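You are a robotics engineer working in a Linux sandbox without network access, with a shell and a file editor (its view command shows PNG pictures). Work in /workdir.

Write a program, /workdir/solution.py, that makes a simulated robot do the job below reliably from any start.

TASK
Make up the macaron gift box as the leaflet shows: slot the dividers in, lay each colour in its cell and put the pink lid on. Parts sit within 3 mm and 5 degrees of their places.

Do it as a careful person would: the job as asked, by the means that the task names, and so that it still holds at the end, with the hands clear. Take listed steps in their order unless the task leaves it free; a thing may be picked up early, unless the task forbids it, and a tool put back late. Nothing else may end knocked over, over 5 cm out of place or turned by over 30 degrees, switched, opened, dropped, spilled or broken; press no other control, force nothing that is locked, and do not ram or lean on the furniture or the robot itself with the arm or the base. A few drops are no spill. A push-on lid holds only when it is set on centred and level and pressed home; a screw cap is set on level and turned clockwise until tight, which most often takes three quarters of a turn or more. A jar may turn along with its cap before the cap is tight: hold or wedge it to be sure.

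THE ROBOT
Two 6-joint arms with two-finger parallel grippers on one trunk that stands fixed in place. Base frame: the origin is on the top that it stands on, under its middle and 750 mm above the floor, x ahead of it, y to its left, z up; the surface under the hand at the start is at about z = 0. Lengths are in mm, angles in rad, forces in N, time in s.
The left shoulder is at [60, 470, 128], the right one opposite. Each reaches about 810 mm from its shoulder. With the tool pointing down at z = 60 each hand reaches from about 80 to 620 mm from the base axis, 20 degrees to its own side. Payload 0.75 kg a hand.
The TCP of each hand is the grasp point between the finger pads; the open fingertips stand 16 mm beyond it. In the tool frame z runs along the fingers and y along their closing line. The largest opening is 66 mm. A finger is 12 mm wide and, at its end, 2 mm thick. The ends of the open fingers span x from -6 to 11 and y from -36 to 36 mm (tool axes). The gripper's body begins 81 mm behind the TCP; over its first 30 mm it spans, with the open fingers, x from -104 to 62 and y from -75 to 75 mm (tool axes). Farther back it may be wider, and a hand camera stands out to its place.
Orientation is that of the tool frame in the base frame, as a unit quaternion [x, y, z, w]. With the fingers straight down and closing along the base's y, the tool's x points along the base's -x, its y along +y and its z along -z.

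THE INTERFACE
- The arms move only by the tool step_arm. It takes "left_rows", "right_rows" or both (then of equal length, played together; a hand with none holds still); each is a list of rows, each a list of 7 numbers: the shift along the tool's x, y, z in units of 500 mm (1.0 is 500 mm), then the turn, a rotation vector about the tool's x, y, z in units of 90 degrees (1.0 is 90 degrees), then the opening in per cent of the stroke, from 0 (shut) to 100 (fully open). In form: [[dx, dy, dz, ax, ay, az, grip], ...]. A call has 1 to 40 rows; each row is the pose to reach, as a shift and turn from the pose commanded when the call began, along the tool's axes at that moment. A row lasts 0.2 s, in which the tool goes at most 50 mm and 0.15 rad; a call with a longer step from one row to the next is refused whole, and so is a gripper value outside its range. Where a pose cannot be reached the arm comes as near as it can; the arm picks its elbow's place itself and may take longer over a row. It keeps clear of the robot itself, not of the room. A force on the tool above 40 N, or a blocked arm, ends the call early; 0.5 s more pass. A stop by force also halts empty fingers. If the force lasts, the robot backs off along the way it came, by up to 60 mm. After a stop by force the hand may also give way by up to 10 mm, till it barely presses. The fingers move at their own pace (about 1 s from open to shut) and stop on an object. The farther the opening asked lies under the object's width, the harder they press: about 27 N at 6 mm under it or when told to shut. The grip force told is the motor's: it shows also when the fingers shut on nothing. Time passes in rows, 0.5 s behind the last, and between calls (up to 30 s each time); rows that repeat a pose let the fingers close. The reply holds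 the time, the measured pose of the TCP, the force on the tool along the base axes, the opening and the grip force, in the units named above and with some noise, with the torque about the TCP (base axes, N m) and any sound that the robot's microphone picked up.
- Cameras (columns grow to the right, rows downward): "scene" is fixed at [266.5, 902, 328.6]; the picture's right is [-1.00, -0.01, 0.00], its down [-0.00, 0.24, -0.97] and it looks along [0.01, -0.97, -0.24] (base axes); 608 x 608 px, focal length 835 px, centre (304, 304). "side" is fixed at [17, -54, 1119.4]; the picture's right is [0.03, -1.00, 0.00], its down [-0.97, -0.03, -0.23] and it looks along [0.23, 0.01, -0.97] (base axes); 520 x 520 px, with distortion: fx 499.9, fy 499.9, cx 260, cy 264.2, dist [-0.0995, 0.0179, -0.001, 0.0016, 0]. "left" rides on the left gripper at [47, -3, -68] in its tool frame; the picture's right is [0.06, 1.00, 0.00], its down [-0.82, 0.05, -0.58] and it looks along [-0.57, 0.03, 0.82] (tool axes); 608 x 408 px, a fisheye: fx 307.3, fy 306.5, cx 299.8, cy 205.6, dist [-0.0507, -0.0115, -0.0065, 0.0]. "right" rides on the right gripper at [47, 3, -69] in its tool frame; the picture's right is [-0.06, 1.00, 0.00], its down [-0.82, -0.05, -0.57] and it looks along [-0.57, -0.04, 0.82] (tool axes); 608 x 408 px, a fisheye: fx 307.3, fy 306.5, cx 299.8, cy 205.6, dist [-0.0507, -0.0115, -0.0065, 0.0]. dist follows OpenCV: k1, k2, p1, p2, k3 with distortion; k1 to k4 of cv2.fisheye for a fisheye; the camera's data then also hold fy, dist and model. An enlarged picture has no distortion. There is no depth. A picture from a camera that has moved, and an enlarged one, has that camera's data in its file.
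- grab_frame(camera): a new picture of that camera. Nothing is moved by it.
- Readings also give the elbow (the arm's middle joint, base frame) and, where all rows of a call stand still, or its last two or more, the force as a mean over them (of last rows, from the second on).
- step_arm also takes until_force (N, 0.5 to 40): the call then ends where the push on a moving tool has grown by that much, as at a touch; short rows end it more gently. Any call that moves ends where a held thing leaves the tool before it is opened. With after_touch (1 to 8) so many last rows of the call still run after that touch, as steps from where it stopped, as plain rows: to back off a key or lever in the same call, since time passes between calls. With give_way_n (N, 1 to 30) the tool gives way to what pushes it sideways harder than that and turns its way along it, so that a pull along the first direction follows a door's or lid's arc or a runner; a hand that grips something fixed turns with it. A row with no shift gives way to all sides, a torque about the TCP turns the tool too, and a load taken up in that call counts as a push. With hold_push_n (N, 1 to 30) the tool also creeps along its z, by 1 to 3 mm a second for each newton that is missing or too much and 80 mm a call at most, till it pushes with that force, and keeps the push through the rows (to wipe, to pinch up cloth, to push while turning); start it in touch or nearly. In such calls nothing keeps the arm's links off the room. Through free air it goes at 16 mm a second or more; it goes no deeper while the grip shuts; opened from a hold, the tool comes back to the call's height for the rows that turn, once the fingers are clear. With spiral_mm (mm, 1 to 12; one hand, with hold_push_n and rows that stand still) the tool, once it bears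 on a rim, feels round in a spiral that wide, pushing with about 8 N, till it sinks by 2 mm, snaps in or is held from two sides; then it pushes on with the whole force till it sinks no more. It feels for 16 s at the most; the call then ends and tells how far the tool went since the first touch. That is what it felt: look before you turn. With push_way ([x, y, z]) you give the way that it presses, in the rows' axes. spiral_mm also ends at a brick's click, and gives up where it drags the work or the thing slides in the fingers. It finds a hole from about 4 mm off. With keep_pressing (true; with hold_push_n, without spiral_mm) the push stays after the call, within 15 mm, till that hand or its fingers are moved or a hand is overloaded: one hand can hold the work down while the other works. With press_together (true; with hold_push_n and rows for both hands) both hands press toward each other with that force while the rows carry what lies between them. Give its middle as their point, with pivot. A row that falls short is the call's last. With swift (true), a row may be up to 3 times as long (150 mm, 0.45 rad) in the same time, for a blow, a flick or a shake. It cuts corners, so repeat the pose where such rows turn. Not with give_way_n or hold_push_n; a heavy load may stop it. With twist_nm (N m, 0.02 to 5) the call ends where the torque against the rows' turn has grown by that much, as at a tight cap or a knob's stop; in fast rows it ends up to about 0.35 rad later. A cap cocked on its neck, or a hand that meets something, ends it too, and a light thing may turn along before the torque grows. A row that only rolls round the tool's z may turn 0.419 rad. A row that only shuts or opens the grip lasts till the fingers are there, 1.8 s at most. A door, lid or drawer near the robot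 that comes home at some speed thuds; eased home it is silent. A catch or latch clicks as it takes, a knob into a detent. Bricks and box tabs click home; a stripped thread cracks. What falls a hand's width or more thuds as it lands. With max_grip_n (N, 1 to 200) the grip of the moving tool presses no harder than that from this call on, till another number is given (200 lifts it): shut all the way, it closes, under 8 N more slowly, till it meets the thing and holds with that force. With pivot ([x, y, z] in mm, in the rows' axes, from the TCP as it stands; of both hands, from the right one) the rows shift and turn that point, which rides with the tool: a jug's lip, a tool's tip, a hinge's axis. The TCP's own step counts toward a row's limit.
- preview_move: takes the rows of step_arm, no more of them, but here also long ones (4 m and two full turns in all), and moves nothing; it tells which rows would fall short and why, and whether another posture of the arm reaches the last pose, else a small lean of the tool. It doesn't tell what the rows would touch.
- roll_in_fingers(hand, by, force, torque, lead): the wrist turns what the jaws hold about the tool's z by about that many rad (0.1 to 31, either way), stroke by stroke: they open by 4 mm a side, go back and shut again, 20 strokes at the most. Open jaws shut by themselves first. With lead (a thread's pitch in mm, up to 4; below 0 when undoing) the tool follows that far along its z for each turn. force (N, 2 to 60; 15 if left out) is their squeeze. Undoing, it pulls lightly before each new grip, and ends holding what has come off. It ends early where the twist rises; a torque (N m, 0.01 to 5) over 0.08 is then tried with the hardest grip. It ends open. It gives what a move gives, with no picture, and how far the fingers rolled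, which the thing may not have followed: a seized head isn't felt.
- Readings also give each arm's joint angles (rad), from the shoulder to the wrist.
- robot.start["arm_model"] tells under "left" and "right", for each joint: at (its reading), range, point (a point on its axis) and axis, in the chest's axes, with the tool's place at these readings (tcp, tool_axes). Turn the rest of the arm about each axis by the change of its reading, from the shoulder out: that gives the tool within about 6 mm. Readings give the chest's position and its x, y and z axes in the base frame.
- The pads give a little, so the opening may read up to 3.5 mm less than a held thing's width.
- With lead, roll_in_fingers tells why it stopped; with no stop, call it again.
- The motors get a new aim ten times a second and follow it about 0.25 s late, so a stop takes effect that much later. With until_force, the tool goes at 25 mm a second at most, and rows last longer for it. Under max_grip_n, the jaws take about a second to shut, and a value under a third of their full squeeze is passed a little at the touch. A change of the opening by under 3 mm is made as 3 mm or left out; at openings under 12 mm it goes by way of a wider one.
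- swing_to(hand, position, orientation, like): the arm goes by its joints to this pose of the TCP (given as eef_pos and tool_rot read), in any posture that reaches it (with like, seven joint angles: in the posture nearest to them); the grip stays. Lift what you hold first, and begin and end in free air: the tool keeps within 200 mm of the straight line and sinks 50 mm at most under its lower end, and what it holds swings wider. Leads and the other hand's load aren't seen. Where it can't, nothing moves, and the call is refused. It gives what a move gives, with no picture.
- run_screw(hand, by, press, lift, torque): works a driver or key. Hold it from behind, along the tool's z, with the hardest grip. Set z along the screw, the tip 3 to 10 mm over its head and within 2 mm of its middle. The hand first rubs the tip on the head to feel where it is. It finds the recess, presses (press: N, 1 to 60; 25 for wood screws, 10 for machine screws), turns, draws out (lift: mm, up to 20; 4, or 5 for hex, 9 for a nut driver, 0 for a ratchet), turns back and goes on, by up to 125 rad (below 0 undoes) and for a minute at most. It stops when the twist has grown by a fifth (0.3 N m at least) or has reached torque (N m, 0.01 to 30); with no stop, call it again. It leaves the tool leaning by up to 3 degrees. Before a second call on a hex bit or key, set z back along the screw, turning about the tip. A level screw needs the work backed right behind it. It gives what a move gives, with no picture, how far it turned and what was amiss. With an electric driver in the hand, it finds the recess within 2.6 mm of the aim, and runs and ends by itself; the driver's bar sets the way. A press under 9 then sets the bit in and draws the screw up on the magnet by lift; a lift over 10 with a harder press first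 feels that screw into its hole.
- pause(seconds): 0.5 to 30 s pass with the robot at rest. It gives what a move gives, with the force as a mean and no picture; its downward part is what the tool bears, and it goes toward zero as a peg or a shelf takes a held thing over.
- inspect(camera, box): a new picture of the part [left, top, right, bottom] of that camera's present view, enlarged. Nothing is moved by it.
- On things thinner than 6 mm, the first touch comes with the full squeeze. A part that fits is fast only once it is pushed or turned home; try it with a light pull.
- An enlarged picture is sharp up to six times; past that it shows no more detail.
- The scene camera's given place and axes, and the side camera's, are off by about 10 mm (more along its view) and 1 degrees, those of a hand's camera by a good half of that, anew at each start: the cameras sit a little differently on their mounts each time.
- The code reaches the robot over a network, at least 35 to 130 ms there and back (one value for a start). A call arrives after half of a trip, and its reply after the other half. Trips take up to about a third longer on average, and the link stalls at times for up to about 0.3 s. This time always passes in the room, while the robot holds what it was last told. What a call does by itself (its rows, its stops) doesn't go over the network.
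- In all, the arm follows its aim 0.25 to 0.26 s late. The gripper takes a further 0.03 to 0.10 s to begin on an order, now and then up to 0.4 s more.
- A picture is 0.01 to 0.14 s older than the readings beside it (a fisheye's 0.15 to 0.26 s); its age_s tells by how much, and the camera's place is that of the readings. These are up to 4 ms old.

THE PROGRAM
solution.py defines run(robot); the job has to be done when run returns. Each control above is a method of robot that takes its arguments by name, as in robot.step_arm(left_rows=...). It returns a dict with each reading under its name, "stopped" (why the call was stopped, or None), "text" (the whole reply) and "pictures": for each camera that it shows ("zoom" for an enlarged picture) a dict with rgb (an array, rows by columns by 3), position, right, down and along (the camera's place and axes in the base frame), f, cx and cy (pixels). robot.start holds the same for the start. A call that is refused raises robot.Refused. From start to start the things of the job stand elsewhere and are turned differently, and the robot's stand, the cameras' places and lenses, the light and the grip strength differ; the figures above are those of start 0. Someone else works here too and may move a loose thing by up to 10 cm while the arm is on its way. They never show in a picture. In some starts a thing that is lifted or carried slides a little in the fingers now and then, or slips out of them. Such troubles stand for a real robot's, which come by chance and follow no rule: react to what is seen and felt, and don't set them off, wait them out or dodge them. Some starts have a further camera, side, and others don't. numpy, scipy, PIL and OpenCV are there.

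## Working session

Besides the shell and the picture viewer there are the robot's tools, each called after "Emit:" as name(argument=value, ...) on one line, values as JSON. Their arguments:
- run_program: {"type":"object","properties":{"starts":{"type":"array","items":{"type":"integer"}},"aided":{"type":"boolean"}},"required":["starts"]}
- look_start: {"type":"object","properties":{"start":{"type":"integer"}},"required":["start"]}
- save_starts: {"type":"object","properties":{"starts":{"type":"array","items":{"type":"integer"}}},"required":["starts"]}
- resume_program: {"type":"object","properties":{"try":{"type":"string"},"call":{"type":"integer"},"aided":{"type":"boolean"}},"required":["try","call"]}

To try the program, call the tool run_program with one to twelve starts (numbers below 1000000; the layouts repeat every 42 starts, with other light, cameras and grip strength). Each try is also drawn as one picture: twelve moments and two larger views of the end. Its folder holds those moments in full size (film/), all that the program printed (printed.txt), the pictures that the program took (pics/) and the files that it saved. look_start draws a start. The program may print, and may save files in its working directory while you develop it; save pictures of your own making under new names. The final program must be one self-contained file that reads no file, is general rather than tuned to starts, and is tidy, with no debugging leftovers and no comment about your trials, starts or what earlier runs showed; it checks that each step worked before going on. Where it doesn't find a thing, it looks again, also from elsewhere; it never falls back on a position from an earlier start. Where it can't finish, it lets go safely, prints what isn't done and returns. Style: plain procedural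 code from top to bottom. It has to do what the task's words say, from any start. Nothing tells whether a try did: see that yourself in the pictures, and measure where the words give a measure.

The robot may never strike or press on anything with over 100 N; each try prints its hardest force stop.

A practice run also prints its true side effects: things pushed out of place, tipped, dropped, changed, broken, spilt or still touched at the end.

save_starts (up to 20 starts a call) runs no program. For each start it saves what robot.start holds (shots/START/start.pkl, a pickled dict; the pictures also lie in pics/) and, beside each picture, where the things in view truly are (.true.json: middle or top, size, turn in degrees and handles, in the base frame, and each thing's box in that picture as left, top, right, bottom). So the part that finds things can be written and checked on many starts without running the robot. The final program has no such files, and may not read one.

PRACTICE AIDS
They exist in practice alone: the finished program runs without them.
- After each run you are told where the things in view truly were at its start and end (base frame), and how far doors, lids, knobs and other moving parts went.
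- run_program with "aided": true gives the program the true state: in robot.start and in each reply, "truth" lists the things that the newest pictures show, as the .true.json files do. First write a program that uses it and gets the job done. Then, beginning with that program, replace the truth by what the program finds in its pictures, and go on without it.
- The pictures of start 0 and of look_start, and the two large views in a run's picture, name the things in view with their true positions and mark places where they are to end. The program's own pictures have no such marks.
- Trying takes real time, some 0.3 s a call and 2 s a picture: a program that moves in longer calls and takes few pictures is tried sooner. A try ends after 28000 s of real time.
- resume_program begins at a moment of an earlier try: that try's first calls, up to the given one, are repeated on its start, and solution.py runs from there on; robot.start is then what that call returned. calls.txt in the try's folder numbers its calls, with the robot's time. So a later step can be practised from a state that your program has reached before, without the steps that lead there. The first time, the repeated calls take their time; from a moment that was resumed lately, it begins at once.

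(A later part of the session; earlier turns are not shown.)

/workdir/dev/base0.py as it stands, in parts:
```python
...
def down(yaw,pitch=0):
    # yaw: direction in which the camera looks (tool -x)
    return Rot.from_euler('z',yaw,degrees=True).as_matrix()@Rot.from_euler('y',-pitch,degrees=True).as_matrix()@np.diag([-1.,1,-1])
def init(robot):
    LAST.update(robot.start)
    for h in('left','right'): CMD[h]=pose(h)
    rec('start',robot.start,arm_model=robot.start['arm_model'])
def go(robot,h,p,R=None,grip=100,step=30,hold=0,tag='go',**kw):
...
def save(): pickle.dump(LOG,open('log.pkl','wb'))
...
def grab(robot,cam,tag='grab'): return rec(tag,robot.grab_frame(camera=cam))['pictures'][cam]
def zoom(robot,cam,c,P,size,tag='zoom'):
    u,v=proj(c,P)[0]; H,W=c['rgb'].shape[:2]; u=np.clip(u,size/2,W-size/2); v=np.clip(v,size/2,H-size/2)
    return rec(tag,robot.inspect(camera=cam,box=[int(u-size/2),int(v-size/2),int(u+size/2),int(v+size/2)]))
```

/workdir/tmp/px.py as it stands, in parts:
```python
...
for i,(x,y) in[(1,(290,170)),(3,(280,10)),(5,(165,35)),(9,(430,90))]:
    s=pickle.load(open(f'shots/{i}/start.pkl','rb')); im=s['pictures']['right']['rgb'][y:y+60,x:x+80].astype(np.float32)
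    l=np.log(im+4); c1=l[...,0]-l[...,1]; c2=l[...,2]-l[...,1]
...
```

View /workdir/tmp/a.png

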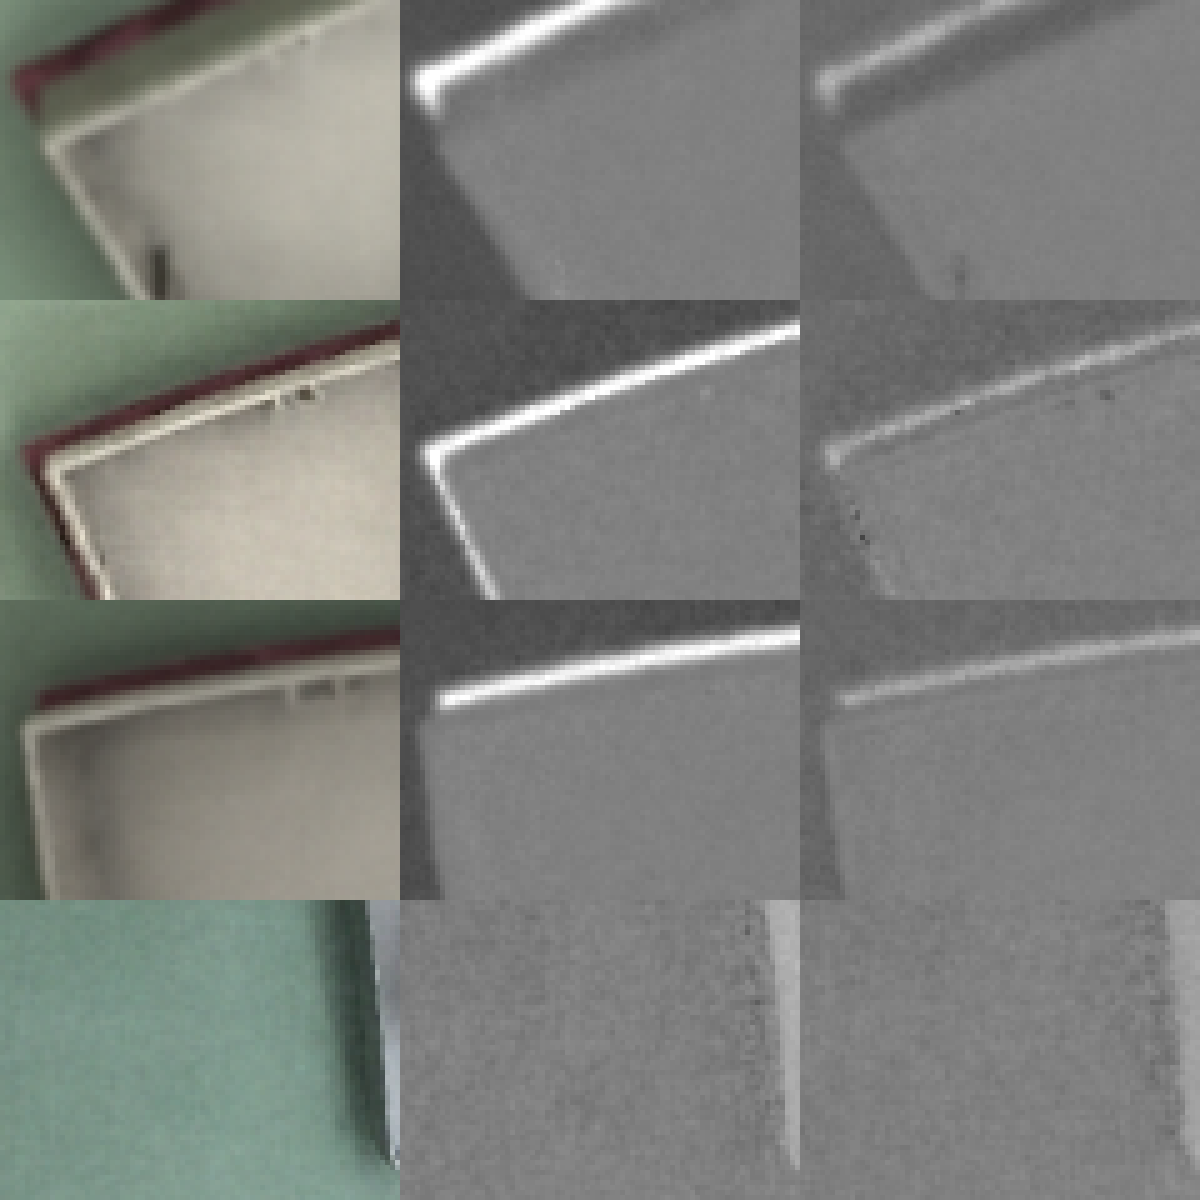

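```bash
cd /workdir; cat > dev/v1.py <<'E'
import cv2
import numpy as np
from scipy.spatial.transform import Rotation

def frame(position=(0, 0, 0), rotvec=(0, 0, 0)):
    pose = np.eye(4)
    pose[:3, :3] = cv2.Rodrigues(np.array(rotvec, float))[0]
    pose[:3, 3] = position
    return pose
def inverse(pose):
    out = np.eye(4)
    out[:3, :3] = pose[:3, :3].T
    out[:3, 3] = -pose[:3, :3].T @ pose[:3, 3]
    return out
def twist(pose):
    return np.r_[pose[:3, 3], Rotation.from_matrix(pose[:3, :3]).as_rotvec()]
def apply(pose, points):
    return np.asarray(points, float) @ pose[:3, :3].T + pose[:3, 3]
def cam_pose(p):
    T=np.eye(4); T[:3,:3]=Rotation.from_matrix(np.array([p['right'],p['down'],p['along']]).T).as_matrix(); T[:3,3]=p['position']; return T
def project(view, points):
    x, y, z = np.atleast_2d(points).T
    if view.get('model') == 'fisheye':
        radius = np.hypot(x, y) + 1e-9
        angle = np.minimum(np.arctan2(radius, z), 1.45)
        k = view['dist']; s = angle * angle
        scale = angle * (1 + s * (k[0] + s * (k[1] + s * (k[2] + s * k[3])))) / radius
    else:
        scale = 1 / np.maximum(z, 1e-3)
    return np.stack([view['f'] * x * scale + view['cx'], view.get('fy', view['f']) * y * scale + view['cy']], -1)
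def rays(view, pixels):
    pixels=np.atleast_2d(pixels)
    x = (pixels[:, 0] - view['cx']) / view['f']; y = (pixels[:, 1] - view['cy']) / view.get('fy', view['f'])
    radius = np.hypot(x, y) + 1e-9
    if view.get('model') == 'fisheye':
        grid = np.linspace(0, 1.45, 600); k = view['dist']; s = grid * grid
        angle = np.interp(radius, grid * (1 + s * (k[0] + s * (k[1] + s * (k[2] + s * k[3])))), grid)
    else:
        angle = np.arctan(radius)
    return np.stack([np.sin(angle) * x / radius, np.sin(angle) * y / radius, np.cos(angle)], -1)
E
cat > tmp/g1.py <<'E'
import sys,pickle; sys.path.insert(0,'dev'); from v1 import *
from scipy.optimize import least_squares
L=pickle.load(open('runs/005_start0/log.pkl','rb'))
Z=[d['pictures']['zoom'] for d in L if d['tag']=='zoom']
G=[list(d['pictures'].values())[0] for d in L if d['tag']=='grab']
for i,z in enumerate(Z): print(i,z['f'],z['cx'],z['cy'],z['position'],z['along'])
cv2.imwrite('tmp/a.png',np.vstack([np.hstack([g['rgb'][...,::-1] for g in G[a:a+3]]) for a in (0,3)]))
E
python3 tmp/g1.py
```

```text
0 592.9 303.2 362.1 [180.6  54.5 204.6] [ 0.3515 -0.4497 -0.8211]
1 1742.4 247.0 -30.8 [247.8 -25.4 121.6] [ 0.3392 -0.4698 -0.815 ]
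2 1423.7 330.8 992.7 [306.8 -95.6 123.8] [ 0.3369 -0.4661 -0.8181]
3 1814.5 259.4 227.1 [215.5 -63.1 135.9] [ 0.4734  0.3509 -0.808 ]
4 1263.7 350.5 1064.5 [215.5 -63.1 135.8] [ 0.4733  0.3508 -0.808 ]
5 1461.7 353.8 961.8 [270.5 -14.1 129. ] [ 0.4659  0.3438 -0.8153]
6 1761.0 565.5 140.6 [ 196.1 -181.1  118.9] [ 0.4643  0.3431 -0.8165]
7 567.8 306.1 418.2 [ 151.9 -331.3  208.9] [ 0.5806  0.0207 -0.814 ]
8 1797.1 339.5 110.3 [ 187.2 -326.1  133.3] [ 0.5839  0.0252 -0.8114]
9 1255.2 352.6 414.6 [ 187.2 -326.1  133.3] [ 0.5839  0.0252 -0.8114]
10 1278.4 -431.5 158.8 [ 187.2 -326.1  133.3] [ 0.5839  0.0252 -0.8115]
11 1089.0 298.8 230.3 [ 107.6 -335.6  124.3] [ 0.5803  0.0208 -0.8142]
12 434.4 297.8 436.2 [ 416.  -389.7  216.8] [ 0.5294  0.2314 -0.8162]
13 944.4 242.5 737.0 [ 456.1 -376.1  159. ] [ 0.5285  0.2249 -0.8186]
14 757.3 142.5 488.5 [ 516.9 -402.3  158.6] [-0.2144  0.5509 -0.8065]
15 4231.8 521.9 694.1 [266.5 902.  328.6] [ 0.0116 -0.9718 -0.2357]
16 4231.8 521.9 694.1 [266.5 902.  328.6] [ 0.0116 -0.9718 -0.2357]
17 1692.7 393.2 577.6 [266.5 902.  328.6] [ 0.0116 -0.9718 -0.2357]
```

View /workdir/tmp/a.png

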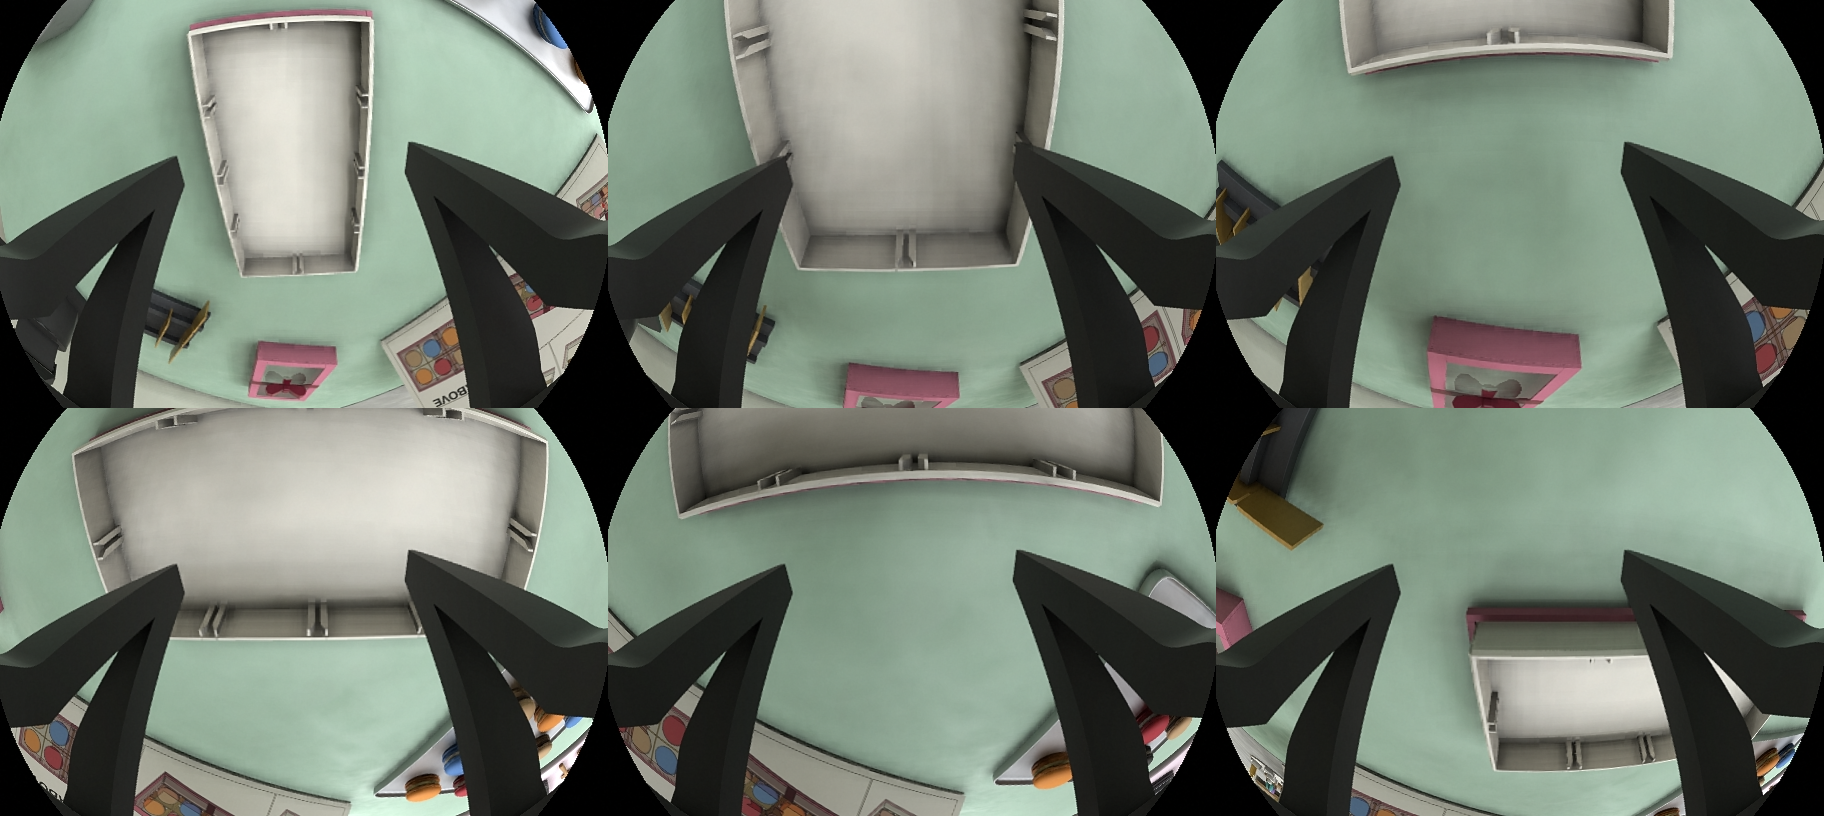

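```bash
cd /workdir; cat > tmp/col.py <<'E'
import pickle,cv2,numpy as np,json
np.set_printoptions(precision=2,suppress=True,linewidth=200)
def mode(c):
    H,xe,ye=np.histogram2d(c[:,0],c[:,1],bins=100,range=[[-1,1],[-1,1]]); H=cv2.GaussianBlur(H,(0,0),1)
    i,j=np.unravel_index(H.argmax(),H.shape); m=np.array([xe[i]+.01,ye[j]+.01])
    for _ in range(3): m=c[np.linalg.norm(c-m,axis=1)<.05].mean(0)
    return m
acc={}; tabs=[]
plot=np.full((900,900,3),255,np.uint8)
for i in range(32):
    s=pickle.load(open(f'shots/{i}/start.pkl','rb'))
    for h in('left','right'):
        rgb=s['pictures'][h]['rgb']; im=cv2.GaussianBlur(rgb.astype(np.float32),(0,0),1); l=np.log(im+2); c=np.dstack([l[...,0]-l[...,1],l[...,2]-l[...,1]])
        ok=im[...,1]>60; m=mode(c[ok]); t=ok&(np.linalg.norm(c-m,axis=2)<.06); lum=np.median(im[t][:,1])
        tabs.append([i,*m,lum,t.mean(),np.median(im[300:380,120:140,1]), *(c[t].std(0))])
        cc=(c-m)[im.max(2)>55][::23]; px=rgb[im.max(2)>55][::23]
        u=np.clip((cc[:,0]*300+300).astype(int),0,899); v=np.clip((600-cc[:,1]*300).astype(int),0,899)
        plot[v,u]=px[:,::-1]
tabs=np.array(tabs); print(tabs.min(0),tabs.max(0),tabs.mean(0),tabs.std(0),sep='\n'); print(tabs[np.argsort(tabs[:,1])][[0,1,-3,-2,-1]])
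for k in range(-2,5):
    cv2.line(plot,(300+k*150,0),(300+k*150,899),(200,200,200)); cv2.putText(plot,str(k/2),(302+k*150,890),0,.5,0)
    cv2.line(plot,(0,600-k*150),(899,600-k*150),(200,200,200)); cv2.putText(plot,str(k/2),(2,598-k*150),0,.5,0)
cv2.imwrite('tmp/a.png',plot)
E
sed -i 's/600-cc\[:,1\]\*300/300-cc[:,1]*300/; s/600-k\*150/300-(k-2)*150/g; s/str(k\/2),(2,598-k\*150)/str((k-2)\/2),(2,298-(k-2)*150)/' tmp/col.py; python3 tmp/col.py
```

```text
[  0.    -0.25  -0.26 115.48   0.24  11.96   0.01   0.01]
[ 31.     0.08  -0.07 223.02   0.42 163.89   0.02   0.02]
[ 15.5   -0.13  -0.16 157.15   0.33  33.53   0.01   0.02]
[ 9.23  0.05  0.04 24.81  0.04 31.72  0.    0.  ]
[[ 11.    -0.25  -0.08 146.23   0.29  21.68   0.01   0.02]
 [  9.    -0.23  -0.09 153.86   0.37  31.02   0.02   0.02]
 [ 12.    -0.04  -0.2  143.59   0.34  20.47   0.01   0.02]
 [  0.    -0.01  -0.2  157.3    0.26  14.76   0.01   0.02]
 [  5.     0.08  -0.26 158.53   0.28  12.33   0.01   0.02]]
```

View /workdir/tmp/a.png

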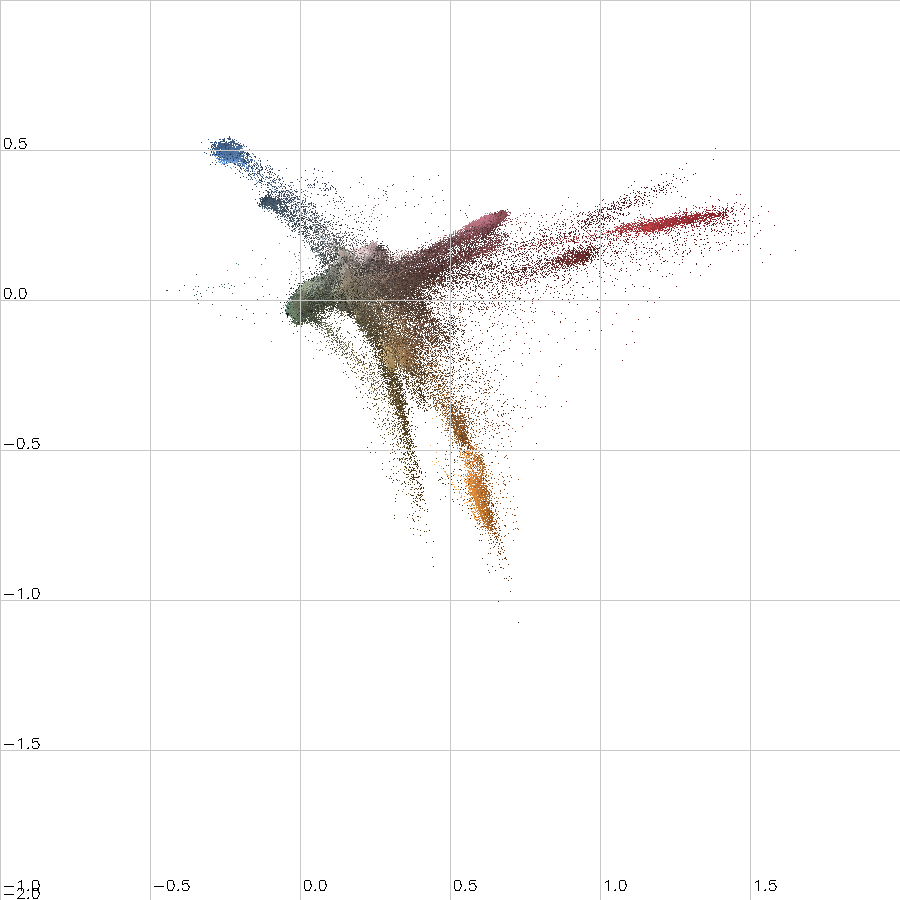

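```bash
cd /workdir; cat >> dev/v1.py <<'E'

TABLE, CARD, PINK, WINE, GOLD, DARK, OTHER = range(7)
# chroma (log R/G, log B/G) against the table: two ends of a line and a tolerance
TINTS = {TABLE: ((-0.03, -0.05), (0.02, 0.02), 0.06), CARD: ((0.14, 0.0), (0.21, 0.12), 0.07),
         PINK: ((0.42, 0.10), (0.75, 0.30), 0.13), WINE: ((0.55, 0.12), (1.3, 0.36), 0.17),
         GOLD: ((0.28, -0.25), (0.50, -1.2), 0.13)}
def chroma(rgb):
    logs = np.log(np.maximum(rgb, 0) + 0.02)
    return np.stack([logs[..., 0] - logs[..., 1], logs[..., 2] - logs[..., 1]], -1)
def table_colour(rgb):
    image = cv2.GaussianBlur(rgb.astype(np.float32), (0, 0), 1.0)[::2, ::2].reshape(-1, 3)
    image = image[(image[:, 1] > 60) & (image.max(1) < 250)]
    tint = chroma(image)
    counts, across, along = np.histogram2d(tint[:, 0], tint[:, 1], bins=80, range=[[-0.8, 0.8]] * 2)
    counts = cv2.GaussianBlur(counts, (0, 0), 1.0)
    peaks = np.argwhere((counts >= cv2.dilate(counts, np.ones((5, 5)))) & (counts > 0.2 * counts.max()))
    row, column = min(peaks, key=lambda peak: 2 * peak[0] + peak[1])
    centre = np.array([across[row], along[column]]) + 0.01
    for _ in range(3):
        near = np.linalg.norm(tint - centre, axis=1) < 0.05
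        centre = tint[near].mean(0)
    return np.exp([centre[0], 0, centre[1]]) * np.median(image[near, 1])
def likeness(colours, material):
    light = colours[..., 1] + 0.3 * colours[..., 0]
    if material == DARK:
        return np.clip((0.62 - light) / 0.2, 0, 1)*np.clip((0.55-np.linalg.norm(chroma(colours+0.04)-(0.1,0.05),axis=-1))/0.2,0,1)
    if material == OTHER:
        return np.full(light.shape, 0.5)
    start, end, tolerance = (np.array(part) for part in TINTS[material])
    tint = chroma(colours) - start
    share = np.clip(tint @ (end - start) / np.sum((end - start) ** 2), 0, 1)
    miss = np.sum((tint - share[..., None] * (end - start)) ** 2, -1) / tolerance ** 2
    floor = 0.3 if material in (TABLE, CARD) else 0.12
    return np.exp(-0.5 * miss) * np.clip((light - floor) / 0.12, 0, 1)
def hull(corners, material, marked=True):
    from scipy.spatial import ConvexHull
    corners=np.array(corners,float); h=ConvexHull(corners)
    planes=np.unique(h.equations.round(6),axis=0)
    edges=[]
    for i,nb in enumerate(h.neighbors):
        for j in nb:
            if j>i and h.equations[i,:3]@h.equations[j,:3]<0.9999:
                edges.append(corners[np.intersect1d(h.simplices[i],h.simplices[j])])
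    return dict(planes=planes,edges=edges if marked else [],material=material)
def prism(outline, axis, low, high, material, marked=True):
    return hull([np.insert(np.array(p,float),axis,v) for p in outline for v in (low,high)],material,marked)
def block(xs,ys,zs,material,marked=True):
    return hull([(x,y,z) for x in xs for y in ys for z in zs],material,marked)
def model(solids):
    most=max(len(s['planes']) for s in solids)
    planes=np.array([np.vstack([s['planes']]+[s['planes'][:1]]*(most-len(s['planes']))) for s in solids],np.float32)
    return dict(planes=planes,materials=np.array([s['material'] for s in solids]),edges=np.array([e for s in solids for e in s['edges']]).reshape(-1,2,3))
def cast(scene, directions):
    depth=np.full(len(directions),np.inf); material=np.full(len(directions),TABLE); owner=np.full(len(directions),-1); up=np.zeros(len(directions))
    for index,(shape,pose) in enumerate(scene):
        back=inverse(pose); planes=shape['planes']
        slope=(planes[...,:3].reshape(-1,3)@(back[:3,:3]@directions.T).astype(np.float32)).reshape(*planes.shape[:2],-1)
        height=(planes[...,:3]@back[:3,3]+planes[...,3]).astype(np.float32)[...,None]
        slope[np.abs(slope)<1e-7]=1e-7
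        t=-height/slope
        enter=np.where(slope<0,t,-np.inf).max(1); leave=np.where(slope>0,t,np.inf).min(1)
        enter[(enter>leave)|(enter<0)]=np.inf
        first=enter.argmin(0); near=enter.min(0); hit=near<depth
        depth[hit]=near[hit]; material[hit]=shape['materials'][first[hit]]; owner[hit]=index
    return depth,material,owner
def visible_edges(view, scene, index, spacing=5.0, band=2.0):
    shape,pose=scene[index]; edges=shape['edges']
    height,width=view['rgb'].shape[:2]
    probe=np.linspace(0,1,9)[None,:,None]
    path=project(view,apply(pose,(edges[:,:1]*(1-probe)+edges[:,1:]*probe).reshape(-1,3))).reshape(len(edges),-1,2)
    counts=np.minimum(np.linalg.norm(np.diff(path,axis=1),axis=2).sum(1)/spacing,400).astype(int)
    which=np.repeat(np.arange(len(edges)),counts)
    share=((np.arange(len(which))-np.repeat(np.cumsum(counts)-counts,counts)+0.5)/counts[which])[:,None]
    way=edges[which,1]-edges[which,0]
    points=edges[which,0]+share*way
    seen=apply(pose,points); pixels=project(view,seen)
    tangent=project(view,apply(pose,points+1e-3*way))-pixels
    normals=np.c_[-tangent[:,1],tangent[:,0]]/(np.linalg.norm(tangent,axis=1,keepdims=True)+1e-12)
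    keep=(seen[:,2]>5)&np.all((pixels>4)&(pixels<(width-5,height-5)),1)
    points,seen,pixels,normals,which,share=(a[keep] for a in(points,seen,pixels,normals,which,share))
    distance=np.linalg.norm(seen,axis=1)
    keep=cast(scene,seen/distance[:,None])[0]>distance-0.3
    points,pixels,normals,which,share=(a[keep] for a in(points,pixels,normals,which,share))
    offsets=np.array([-band,-0.15,0.15,band])
    sides=cast(scene,rays(view,(pixels[:,None]+offsets[None,:,None]*normals[:,None]).reshape(-1,2)))[1].reshape(-1,4)
    keep=(sides[:,0]==sides[:,1])&(sides[:,2]==sides[:,3])&(sides[:,1]!=sides[:,2])
    return dict(points=points[keep],pixels=pixels[keep],normals=normals[keep],sides=sides[keep,1:3],which=which[keep],share=share[keep])
def find_edges(view, e, reach):
    pixels,normals,sides=e['pixels'],e['normals'],e['sides']
    steps=np.arange(-2*reach-8,2*reach+9)/2; count=len(pixels)
    if not count: return np.zeros(0),np.zeros(0)
    tangents=normals[:,::-1]*(1,-1); colours=0
    for aside in(-1.5,0,1.5):
        spots=(pixels[:,None]+steps[None,:,None]*normals[:,None]+aside*tangents[:,None]).astype(np.float32)
        colours=colours+cv2.remap(view['image'],spots[...,0],spots[...,1],cv2.INTER_CUBIC,borderValue=0)/3
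    offset=np.zeros(count); score=np.zeros(count)
    for a,b in {tuple(pair) for pair in sides}:
        group=np.flatnonzero((sides[:,0]==a)&(sides[:,1]==b)); part=colours[group]; rows=np.arange(len(group))
        la,lb=likeness(part,a),likeness(part,b)
        if a==OTHER: la=1-lb
        if b==OTHER: lb=1-la
        middle=np.arange(8,len(steps)-8)
        before=sum(la[:,middle-k] for k in(2,3,4,5))/4; after=sum(lb[:,middle+k] for k in(2,3,4,5))/4
        fit=np.sqrt(before*after)*(1-0.3*(steps[middle]/(reach+1))**2)
        best=middle[fit.argmax(1)]; score[group]=fit.max(1)
        ca=(part[rows,best-4]+part[rows,best-5])/2; cb=(part[rows,best+4]+part[rows,best+5])/2
        if DARK in(a,b): w=np.ones_like(ca)*(1 if a==DARK else -1)
        else:
            flip=(ca.sum(1)<cb.sum(1))[:,None] if TABLE not in(a,b) else b==TABLE
            null,other=np.where(flip,cb,ca),np.where(flip,ca,cb)
            w=(other-null*(np.sum(null*other,1)/(np.sum(null*null,1)+1e-6))[:,None])*np.where(flip,-1,1)
        signal=np.einsum('nsc,nc->ns',part,w)
        slope=np.zeros_like(signal); slope[:,2:-2]=signal[:,3:-1]+signal[:,4:]-signal[:,1:-3]-signal[:,:-4]
        window=best[:,None]+np.arange(-3,4)
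        peak=window[rows,slope[rows[:,None],window].argmax(1)]
        l,m,r=slope[rows,peak-1],slope[rows,peak],slope[rows,peak+1]
        offset[group]=steps[peak]+0.5*np.clip((r-l)/(2*np.maximum(2*m-l-r,1e-9)),-1,1)
    return offset,score
def prepare(p,white=None):
    v=dict(p); v['white']=table_colour(p['rgb']) if white is None else white
    v['image']=(p['rgb']/v['white']).astype(np.float32); v['pose']=cam_pose(p); return v
def track(view, scene, index, reaches=(16,8,4,2,2), sigma=(30,30,30,.1,.1,.1)):
    scene=list(scene); shape,start=scene[index]; x=np.zeros(6); sigma=np.array(sigma,float)
    for reach in reaches:
        scene[index]=(shape,start@frame(x[:3],x[3:]))
        e=visible_edges(view,scene,index); offset,score=find_edges(view,e,reach); ok=score>0.4
        points,normals=e['points'][ok],e['normals'][ok]; goal=np.sum(e['pixels'][ok]*normals,1)+offset[ok]
        res=lambda x:np.sum(project(view,apply(start@frame(x[:3],x[3:]),points))*normals,1)-goal
        for it in range(8):
            r=res(x); J=np.array([(res(x+d)-r)/d.sum() for d in np.diag([.01]*3+[1e-4]*3)]).T
            scale=max(0.3,reach/2*0.6**it); w=1/(1+(r/scale)**2)**2/scale**2/4
            H=J.T@(J*w[:,None])+np.diag(sigma**-2); x=x-np.linalg.solve(H,J.T@(w*r)+x/sigma**2)
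    r=res(x); e.update(ok=ok,r=r,goal=goal,offset=offset,cov=np.linalg.inv(H),share_ok=np.sum(np.abs(r)<1)/max(1,len(ok)))
    return start@frame(x[:3],x[3:]),e
def box_model(W=3.,CH=1.5,CV=3.,H=26.,PZ=4.,PW=3.,FL=2.,X=100.,Y=50.):
    solids=[]
    for s in(-1,1):
        for axis,half,long in((0,Y,X),(1,X,Y)):
            solids.append(prism([(s*half,0),(s*(half+W),0),(s*(half+W),H-CV),(s*(half+W-CH),H),(s*half,H)],axis,-long-W+CH,long+W-CH,CARD))
    solids.append(block((-X-W,X+W),(-Y-W,Y+W),(0,FL),CARD,False))
    for s in(-1,1):
        solids.append(block((-X-W-PW,X+W+PW),(s*(Y+W),s*(Y+W+PW)),(0,PZ),WINE))
        solids.append(block((s*(X+W),s*(X+W+PW)),(-Y-W,Y+W),(0,PZ),WINE))
    return model(solids)
def overlay(view,e,scale=2):
    im=cv2.resize(view['rgb'][...,::-1],None,fx=scale,fy=scale,interpolation=cv2.INTER_CUBIC); k=0
    for p,n,ok,o in zip(e['pixels'],e['normals'],e['ok'],e['offset']):
        q=(p+.5)*scale-.5
        if ok:
            r=e['r'][k]; k+=1
            cv2.line(im,tuple((q*16).astype(int).tolist()),tuple(((q-n*r*scale*10)*16).astype(int).tolist()),(255,0,0) if abs(r)<1 else (0,0,255),1,cv2.LINE_AA,4)
        else: cv2.circle(im,tuple(q.round().astype(int).tolist()),1,(0,255,255),-1)
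    return im
E
cat > tmp/g1.py <<'E'
import sys,pickle,time; sys.path.insert(0,'dev'); from v1 import *
np.set_printoptions(precision=2,suppress=True,linewidth=200)
L=pickle.load(open('runs/005_start0/log.pkl','rb'))
G=[prepare(list(d['pictures'].values())[0]) for d in L if d['tag']=='grab']
B=frame([252,-35,0],[0,0,np.radians(-50)]); M=box_model(); ims=[]
for g in G[:6]:
    t=time.time(); T,e=track(g,[(M,inverse(g['pose'])@B)],0,(40,30,16,8,4,2,2))
    E=inverse(g['pose'])@B@inverse(T); d=twist(B@inverse(T)@inverse(g['pose']))
    print(g['white'],(B@inverse(T))[:3,3]-g['pose'][:3,3],np.degrees(d[3:]),e['share_ok'],len(e['r']),np.median(np.abs(e['r'])),np.sqrt(np.diag(e['cov']))*([1]*3+[57]*3),time.time()-t)
    ims.append(overlay(g,e,1))
cv2.imwrite('tmp/a.png',np.vstack([np.hstack(ims[a:a+3]) for a in (0,3)]))
E
python3 tmp/g1.py
```

```text
[157.48 183.98 162.46] [13.21  1.46 -7.06] [-3.07 -0.74  0.23] 0.7729257641921398 227 0.21894458504914383 [0.08 0.08 0.16 0.49 0.16 0.05] 0.17693758010864258
[137.96 161.46 141.75] [ 7.28 -2.92 -8.98] [-2.5  -1.32  1.18] 0.8235294117647058 113 0.07053093424786994 [0.15 0.05 0.07 0.13 0.1  0.06] 0.19137120246887207
[133.66 156.64 137.1 ] [ 5.9  -4.1  -9.33] [-2.2  -1.05  1.29] 0.9545454545454546 132 0.021502442480176853 [0.07 1.07 0.36 3.4  0.14 0.46] 0.1699070930480957
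[159.7  185.09 164.95] [ 7.32  4.68 -7.02] [-2.28 -1.59  1.06] 0.6804733727810651 127 0.07254682232169785 [0.24 0.11 0.07 0.16 0.19 0.14] 0.2286520004272461
[135.56 157.83 140.11] [ 8.16  2.39 -7.1 ] [-1.72 -1.16  0.6 ] 0.8854961832061069 126 0.09288426221431934 [3.65 0.13 0.33 0.44 2.39 0.43] 0.19394993782043457
[141.07 164.62 145.27] [ 5.79  3.74 -8.2 ] [-2.4  -1.46  1.42] 0.3950617283950617 129 0.12978726189825807 [0.23 0.78 0.66 0.56 0.2  0.16] 0.26572561264038086
```

View /workdir/tmp/a.png

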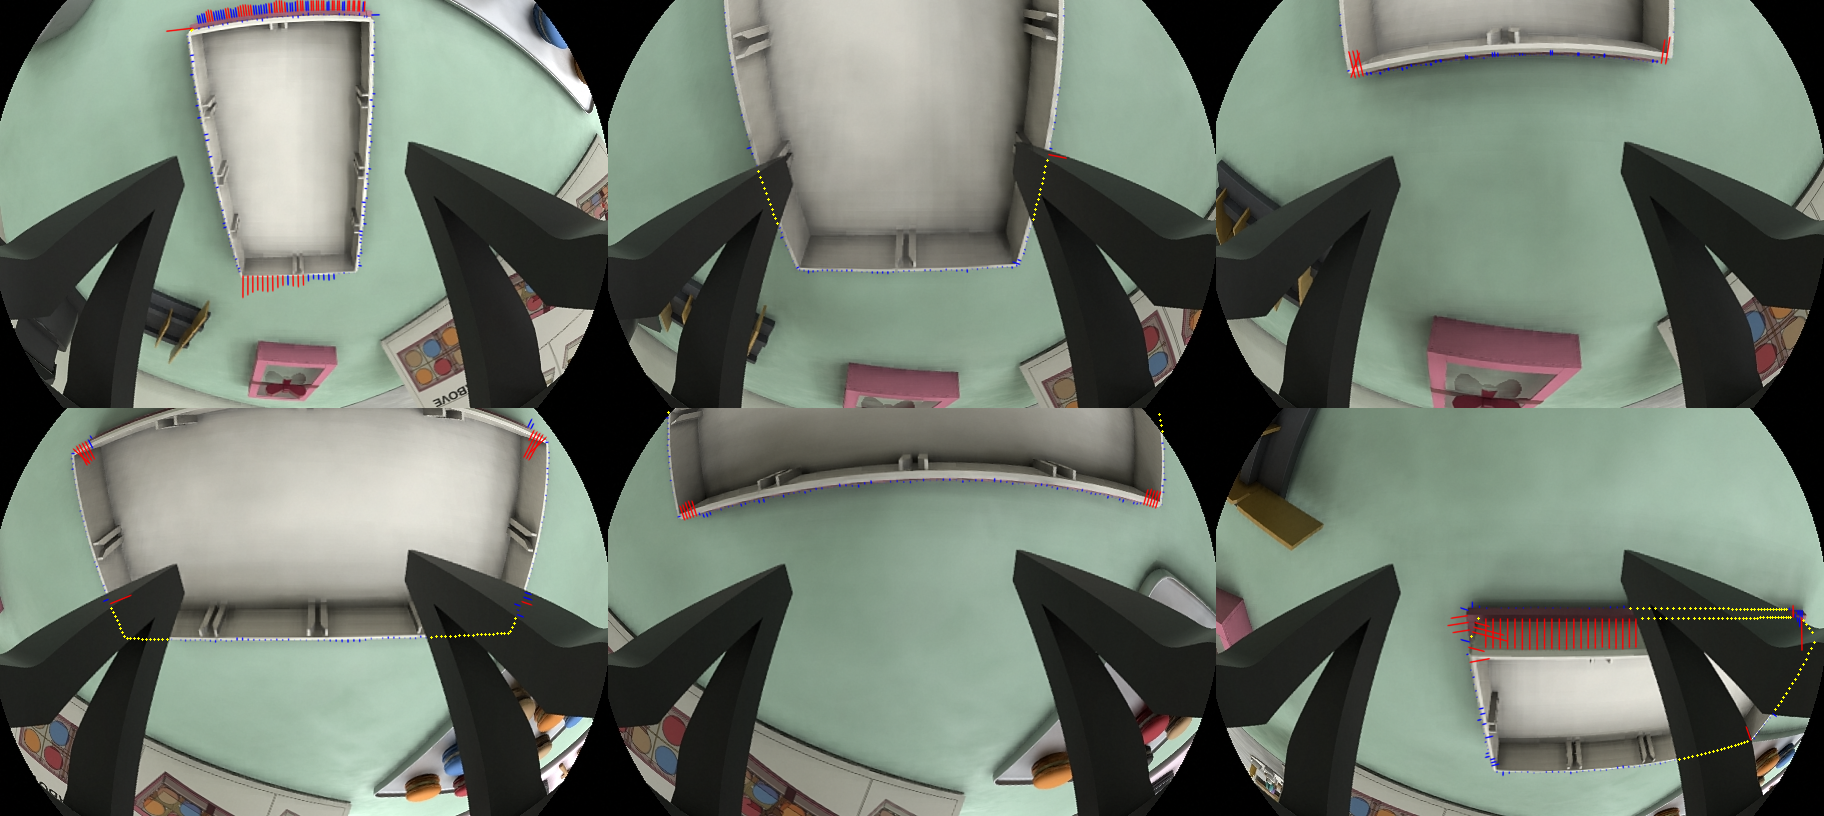

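```bash
cd /workdir; python3 - <<'E'
s=open('dev/v1.py').read()
s=s.replace("edges.append(corners[np.intersect1d(h.simplices[i],h.simplices[j])])","edges.append(tuple(np.intersect1d(h.simplices[i],h.simplices[j])))")
s=s.replace("    return dict(planes=planes,edges=edges if","    edges=[corners[list(p)] for p in sorted(edges)]\n    return dict(planes=planes,edges=edges if")
open('dev/v1.py','w').write(s)
E
cat dev/base0.py > solution.py; cat >> solution.py <<'E'
def run(robot):
    init(robot)
    h='left'
    go(robot,h,[300,330,230],down(0))
    # macarons
    go(robot,h,[297,273,160],down(-20),hold=3); c=grab(robot,h,'mac')
    go(robot,h,[297,273,70],down(-20),hold=3); c=grab(robot,h,'mac'); zoom(robot,h,c,[297,273,17],180,'mac')
    go(robot,h,[240,100,45],down(10,35),hold=3); c=grab(robot,h,'mac'); zoom(robot,h,c,[326,206,17],100,'mac')
    go(robot,h,[300,330,230],down(0))
    h='right'
    B=np.array([252,-35,0.]); ez=np.array([0,0,1.])
    for yaw,dist,z,pit in[(-50,70,130,0),(-50,130,70,10),(-10,100,120,0),(-10,130,60,15),(40,20,120,0),(40,90,60,10),(40,120,50,30),(80,100,100,0),(130,60,140,0),(130,130,60,10),(180,100,90,0),(220,60,110,0)]:
        e=np.array([np.cos(np.radians(yaw)),np.sin(np.radians(yaw)),0])
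        if yaw==130 and dist==60: go(robot,h,B+150*ez,down(100))
        go(robot,h,B-dist*e+z*ez,down(yaw,pit),hold=4); c=grab(robot,h,'box'); zoom(robot,h,c,B+13*ez,300,'box')
    go(robot,h,B+150*ez,down(100))
    B=np.array([478,-359,0.])
    for yaw,dist,z,pit in[(115,90,130,0),(115,150,70,10),(70,120,120,0),(25,30,140,0),(25,120,90,10),(25,130,70,30),(-20,120,100,0),(-65,60,140,0)]:
        e=np.array([np.cos(np.radians(yaw)),np.sin(np.radians(yaw)),0])
        go(robot,h,B-dist*e+z*ez,down(yaw,pit),hold=4); c=grab(robot,h,'lid'); zoom(robot,h,c,B+25*ez,300,'lid')
    B=np.array([240,-328,0.])
    go(robot,h,B+150*ez,down(0))
    for yaw,dist,z,pit in[(-40,40,110,0),(4,40,110,0),(50,60,100,0),(94,30,100,0),(94,100,70,10),(140,90,90,10),(184,110,80,10)]:
        e=np.array([np.cos(np.radians(yaw)),np.sin(np.radians(yaw)),0])
        go(robot,h,B-dist*e+z*ez,down(yaw,pit),hold=4); c=grab(robot,h,'rack'); zoom(robot,h,c,B+15*ez,300,'rack')
    go(robot,h,[330,-250,200],down(90))
    go(robot,h,[330,-250,200],down(0))
    h='left'; c=grab(robot,'scene','finger')
    for yaw,g in[(0,100),(90,100),(90,60),(90,0),(45,30)]:
        go(robot,h,[280,400,160],down(yaw),grip=g,hold=6); zoom(robot,'scene',c,[280,400,185],200,'finger'); grab(robot,h,'finger')
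    save()
E
```

```text
(no output)
```

Emit:
run_program(starts=[0])

```text
start 0: the program ran to its end; ended at 120 s after 112 calls; force stops 0; side effects: none; picture: runs/006_start0/film.png
truly, at the start (base frame, mm): gift box middle [252.0, -35.0, 13.0], turned 130.0 degrees; long divider middle [288.0, -325.0, 20.0], turned -86.0 degrees; short divider middle [192.0, -332.0, 20.0], turned -86.0 degrees; short divider middle [224.0, -330.0, 20.0], turned -86.0 degrees; short divider middle [256.0, -327.0, 20.0], turned -86.0 degrees; red macaron middle [297.0, 273.0, 17.0], turned -67.0 degrees; orange macaron middle [393.0, 236.0, 17.0], turned -30.0 degrees; blue macaron middle [201.0, 311.0, 17.0], turned 7.0 degrees; beige macaron middle [259.0, 177.0, 17.0], turned 44.0 degrees; blue macaron middle [326.0, 206.0, 17.0], turned -56.0 degrees; beige macaron middle [268.0, 340.0, 17.0], turned -19.0 degrees; red macaron middle [364.0, 303.0, 17.0], turned 18.0 degrees; orange macaron middle [230.0, 244.0, 17.0], turned 55.0 degrees; gift box lid middle [478.0, -359.0, 26.0], turned 115.0 degrees; square tray middle [297.0, 273.0, 6.0], turned -67.0 degrees; black macaron middle [335.0, 369.0, 17.0], turned -67.0 degrees
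truly, at the end (base frame, mm): gift box middle [252.0, -35.0, 13.0], turned 130.0 degrees; long divider middle [288.0, -325.0, 20.0], turned -86.0 degrees; short divider middle [192.0, -332.0, 20.0], turned -86.0 degrees; short divider middle [224.0, -330.0, 20.0], turned -86.0 degrees; short divider middle [256.0, -327.0, 20.0], turned -86.0 degrees; red macaron middle [297.0, 273.0, 17.0], turned -67.0 degrees; orange macaron middle [393.0, 236.0, 17.0], turned -30.0 degrees; blue macaron middle [201.0, 311.0, 17.0], turned 7.0 degrees; beige macaron middle [259.0, 177.0, 17.0], turned 44.0 degrees; blue macaron middle [326.0, 206.0, 17.0], turned -56.0 degrees; beige macaron middle [268.0, 340.0, 17.0], turned -19.0 degrees; red macaron middle [364.0, 303.0, 17.0], turned 18.0 degrees; orange macaron middle [230.0, 244.0, 17.0], turned 55.0 degrees; gift box lid middle [478.0, -359.0, 26.0], turned 115.0 degrees; black macaron middle [335.0, 369.0, 17.0], turned -67.0 degrees; square tray middle [297.0, 273.0, 6.0], turned -67.0 degrees
```

```bash
cd /workdir; cat > dev/calib.py <<'E'
import sys,pickle,time; sys.path.insert(0,'/workdir/dev'); from v1 import *
from scipy.optimize import least_squares
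np.set_printoptions(precision=2,suppress=True,linewidth=200)
def groups(run,tag):
    L=pickle.load(open(f'/workdir/runs/{run}/log.pkl','rb')); G=[]
    for d in L:
        if d['tag']==tag:
            k,p=list(d['pictures'].items())[0]
            if k=='zoom': G[-1].append(prepare(p,G[-1][0]['white']))
            else: G.append([prepare(p)])
    return G
def calibrate(G,T,fn,P,free,reaches=(6,4,3,3,2),extra=None):
    P=dict(P)
    for reach in reaches:
        M=fn(**P); dM=[(fn(**{**P,k:P[k]+.01})['edges']-M['edges'])/.01 for k in free]; data=[]
        for gi,g in enumerate(G):
            for v in g:
                e=visible_edges(v,[(M,T[gi])],0); o,s=find_edges(v,e,reach); ok=s>.5
                w,sh=e['which'][ok],e['share'][ok]
                D=np.array([d[w,0]*(1-sh)+d[w,1]*sh for d in dM])
                data.append((gi,v,e['points'][ok],D,e['normals'][ok],np.sum(e['pixels'][ok]*e['normals'][ok],1)+o[ok]))
        n=len(free)
        def res(x):
            return np.concatenate([np.sum(project(v,apply(T[gi]@frame(x[n+6*gi:n+6*gi+3],x[n+6*gi+3:n+6*gi+6]/100),p+np.tensordot(x[:n],D,1)))*nr,1)-goal for gi,v,p,D,nr,goal in data]+[x*.05])
        s=least_squares(res,np.zeros(n+6*len(G)),loss='cauchy',f_scale=max(.2,reach/6),max_nfev=25)
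        for i,k in enumerate(free): P[k]+=s.x[i]
        T=[t@frame(s.x[n+6*i:n+6*i+3],s.x[n+6*i+3:n+6*i+6]/100) for i,t in enumerate(T)]
        print({k:round(float(P[k]),2) for k in free},'med',np.median(np.abs(s.fun)).round(3),'>1:',np.mean(np.abs(s.fun)>1).round(3))
    print('sd',np.sqrt(np.diag(np.linalg.inv(s.jac.T@s.jac)))[:n]*.3)
    return P,T
E
cat > tmp/g2.py <<'E'
import sys; sys.path.insert(0,'dev'); from calib import *
def bm(WX=103.,WY=53.,CH=1.5,CV=3.,H=26.,PZ=6.,PX=106.,PY=56.,IN=3.):
    solids=[]
    for s in(-1,1):
        for axis,half,long in((0,WY,WX),(1,WX,WY)):
            solids.append(prism([(s*(half-IN),0),(s*half,0),(s*half,H-CV),(s*(half-CH),H),(s*(half-IN),H)],axis,-long+CH,long-CH,CARD))
    solids.append(block((-WX+1,WX-1),(-WY+1,WY-1),(0,2),CARD,False))
    for s in(-1,1):
        solids.append(block((-PX,PX),(s*WY,s*PY),(0,PZ),WINE))
        solids.append(block((s*WX,s*PX),(-WY,WY),(0,PZ),WINE))
    return model(solids)
if __name__=='__main__':
    G=groups('006_start0','box'); B=frame([252,-35,0],[0,0,np.radians(-50)])
    T=[track(g[0],[(bm(),inverse(g[0]['pose'])@B)],0,(40,30,16,8,4,2,2))[0] for g in G]
    P,T=calibrate(G,T,bm,dict(WX=103.,WY=53.,CH=1.5,CV=3.,H=26.,PZ=6.,PX=106.,PY=56.),['WX','WY','CH','CV','H','PZ','PY'])
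    for g,t in zip(G,T): print((B@inverse(t))[:3,3]-g[0]['pose'][:3,3],np.degrees(twist(B@inverse(t)@inverse(g[0]['pose']))[3:]))
    pickle.dump((P,T),open('tmp/boxcal.pkl','wb'))
E
python3 tmp/g2.py
```

```text
{'WX': 102.29, 'WY': 52.16, 'CH': 1.46, 'CV': 2.41, 'H': 26.25, 'PZ': 5.54, 'PY': 55.83} med 0.148 >1: 0.019
{'WX': 102.29, 'WY': 52.16, 'CH': 1.54, 'CV': 2.51, 'H': 26.24, 'PZ': 5.51, 'PY': 55.83} med 0.13 >1: 0.017
{'WX': 102.3, 'WY': 52.17, 'CH': 1.52, 'CV': 2.48, 'H': 26.21, 'PZ': 5.54, 'PY': 55.84} med 0.123 >1: 0.019
{'WX': 102.29, 'WY': 52.17, 'CH': 1.52, 'CV': 2.48, 'H': 26.19, 'PZ': 5.52, 'PY': 55.84} med 0.122 >1: 0.017
{'WX': 102.29, 'WY': 52.18, 'CH': 1.5, 'CV': 2.45, 'H': 26.1, 'PZ': 5.54, 'PY': 55.85} med 0.113 >1: 0.019
sd [0.01 0.02 0.04 0.06 0.07 0.02 0.02]
[ 9.46 -1.92 -9.47] [-2.33 -1.88  0.1 ]
[10.5  -2.84 -6.37] [-1.77 -2.15 -0.1 ]
[10.68  0.65 -8.38] [-1.89 -2.01  0.65]
[13.15  2.3  -4.66] [-1.33 -2.3   0.73]
[ 7.22  4.51 -7.8 ] [-2.39 -1.9   0.6 ]
[ 8.18  5.56 -7.2 ] [-1.93 -1.84  1.32]
[12.42  8.95 -4.91] [-0.84 -2.44  1.3 ]
[ 3.52  4.96 -6.49] [-2.39 -1.62  1.09]
[-0.35  2.27 -6.35] [-2.33 -1.44  0.54]
[-3.26  3.69 -7.05] [-2.64 -0.67  1.52]
[-1.93 -1.36 -6.94] [-2.56 -1.22  0.43]
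[ 1.37 -4.28 -7.92] [-2.44 -1.33  0.18]
```

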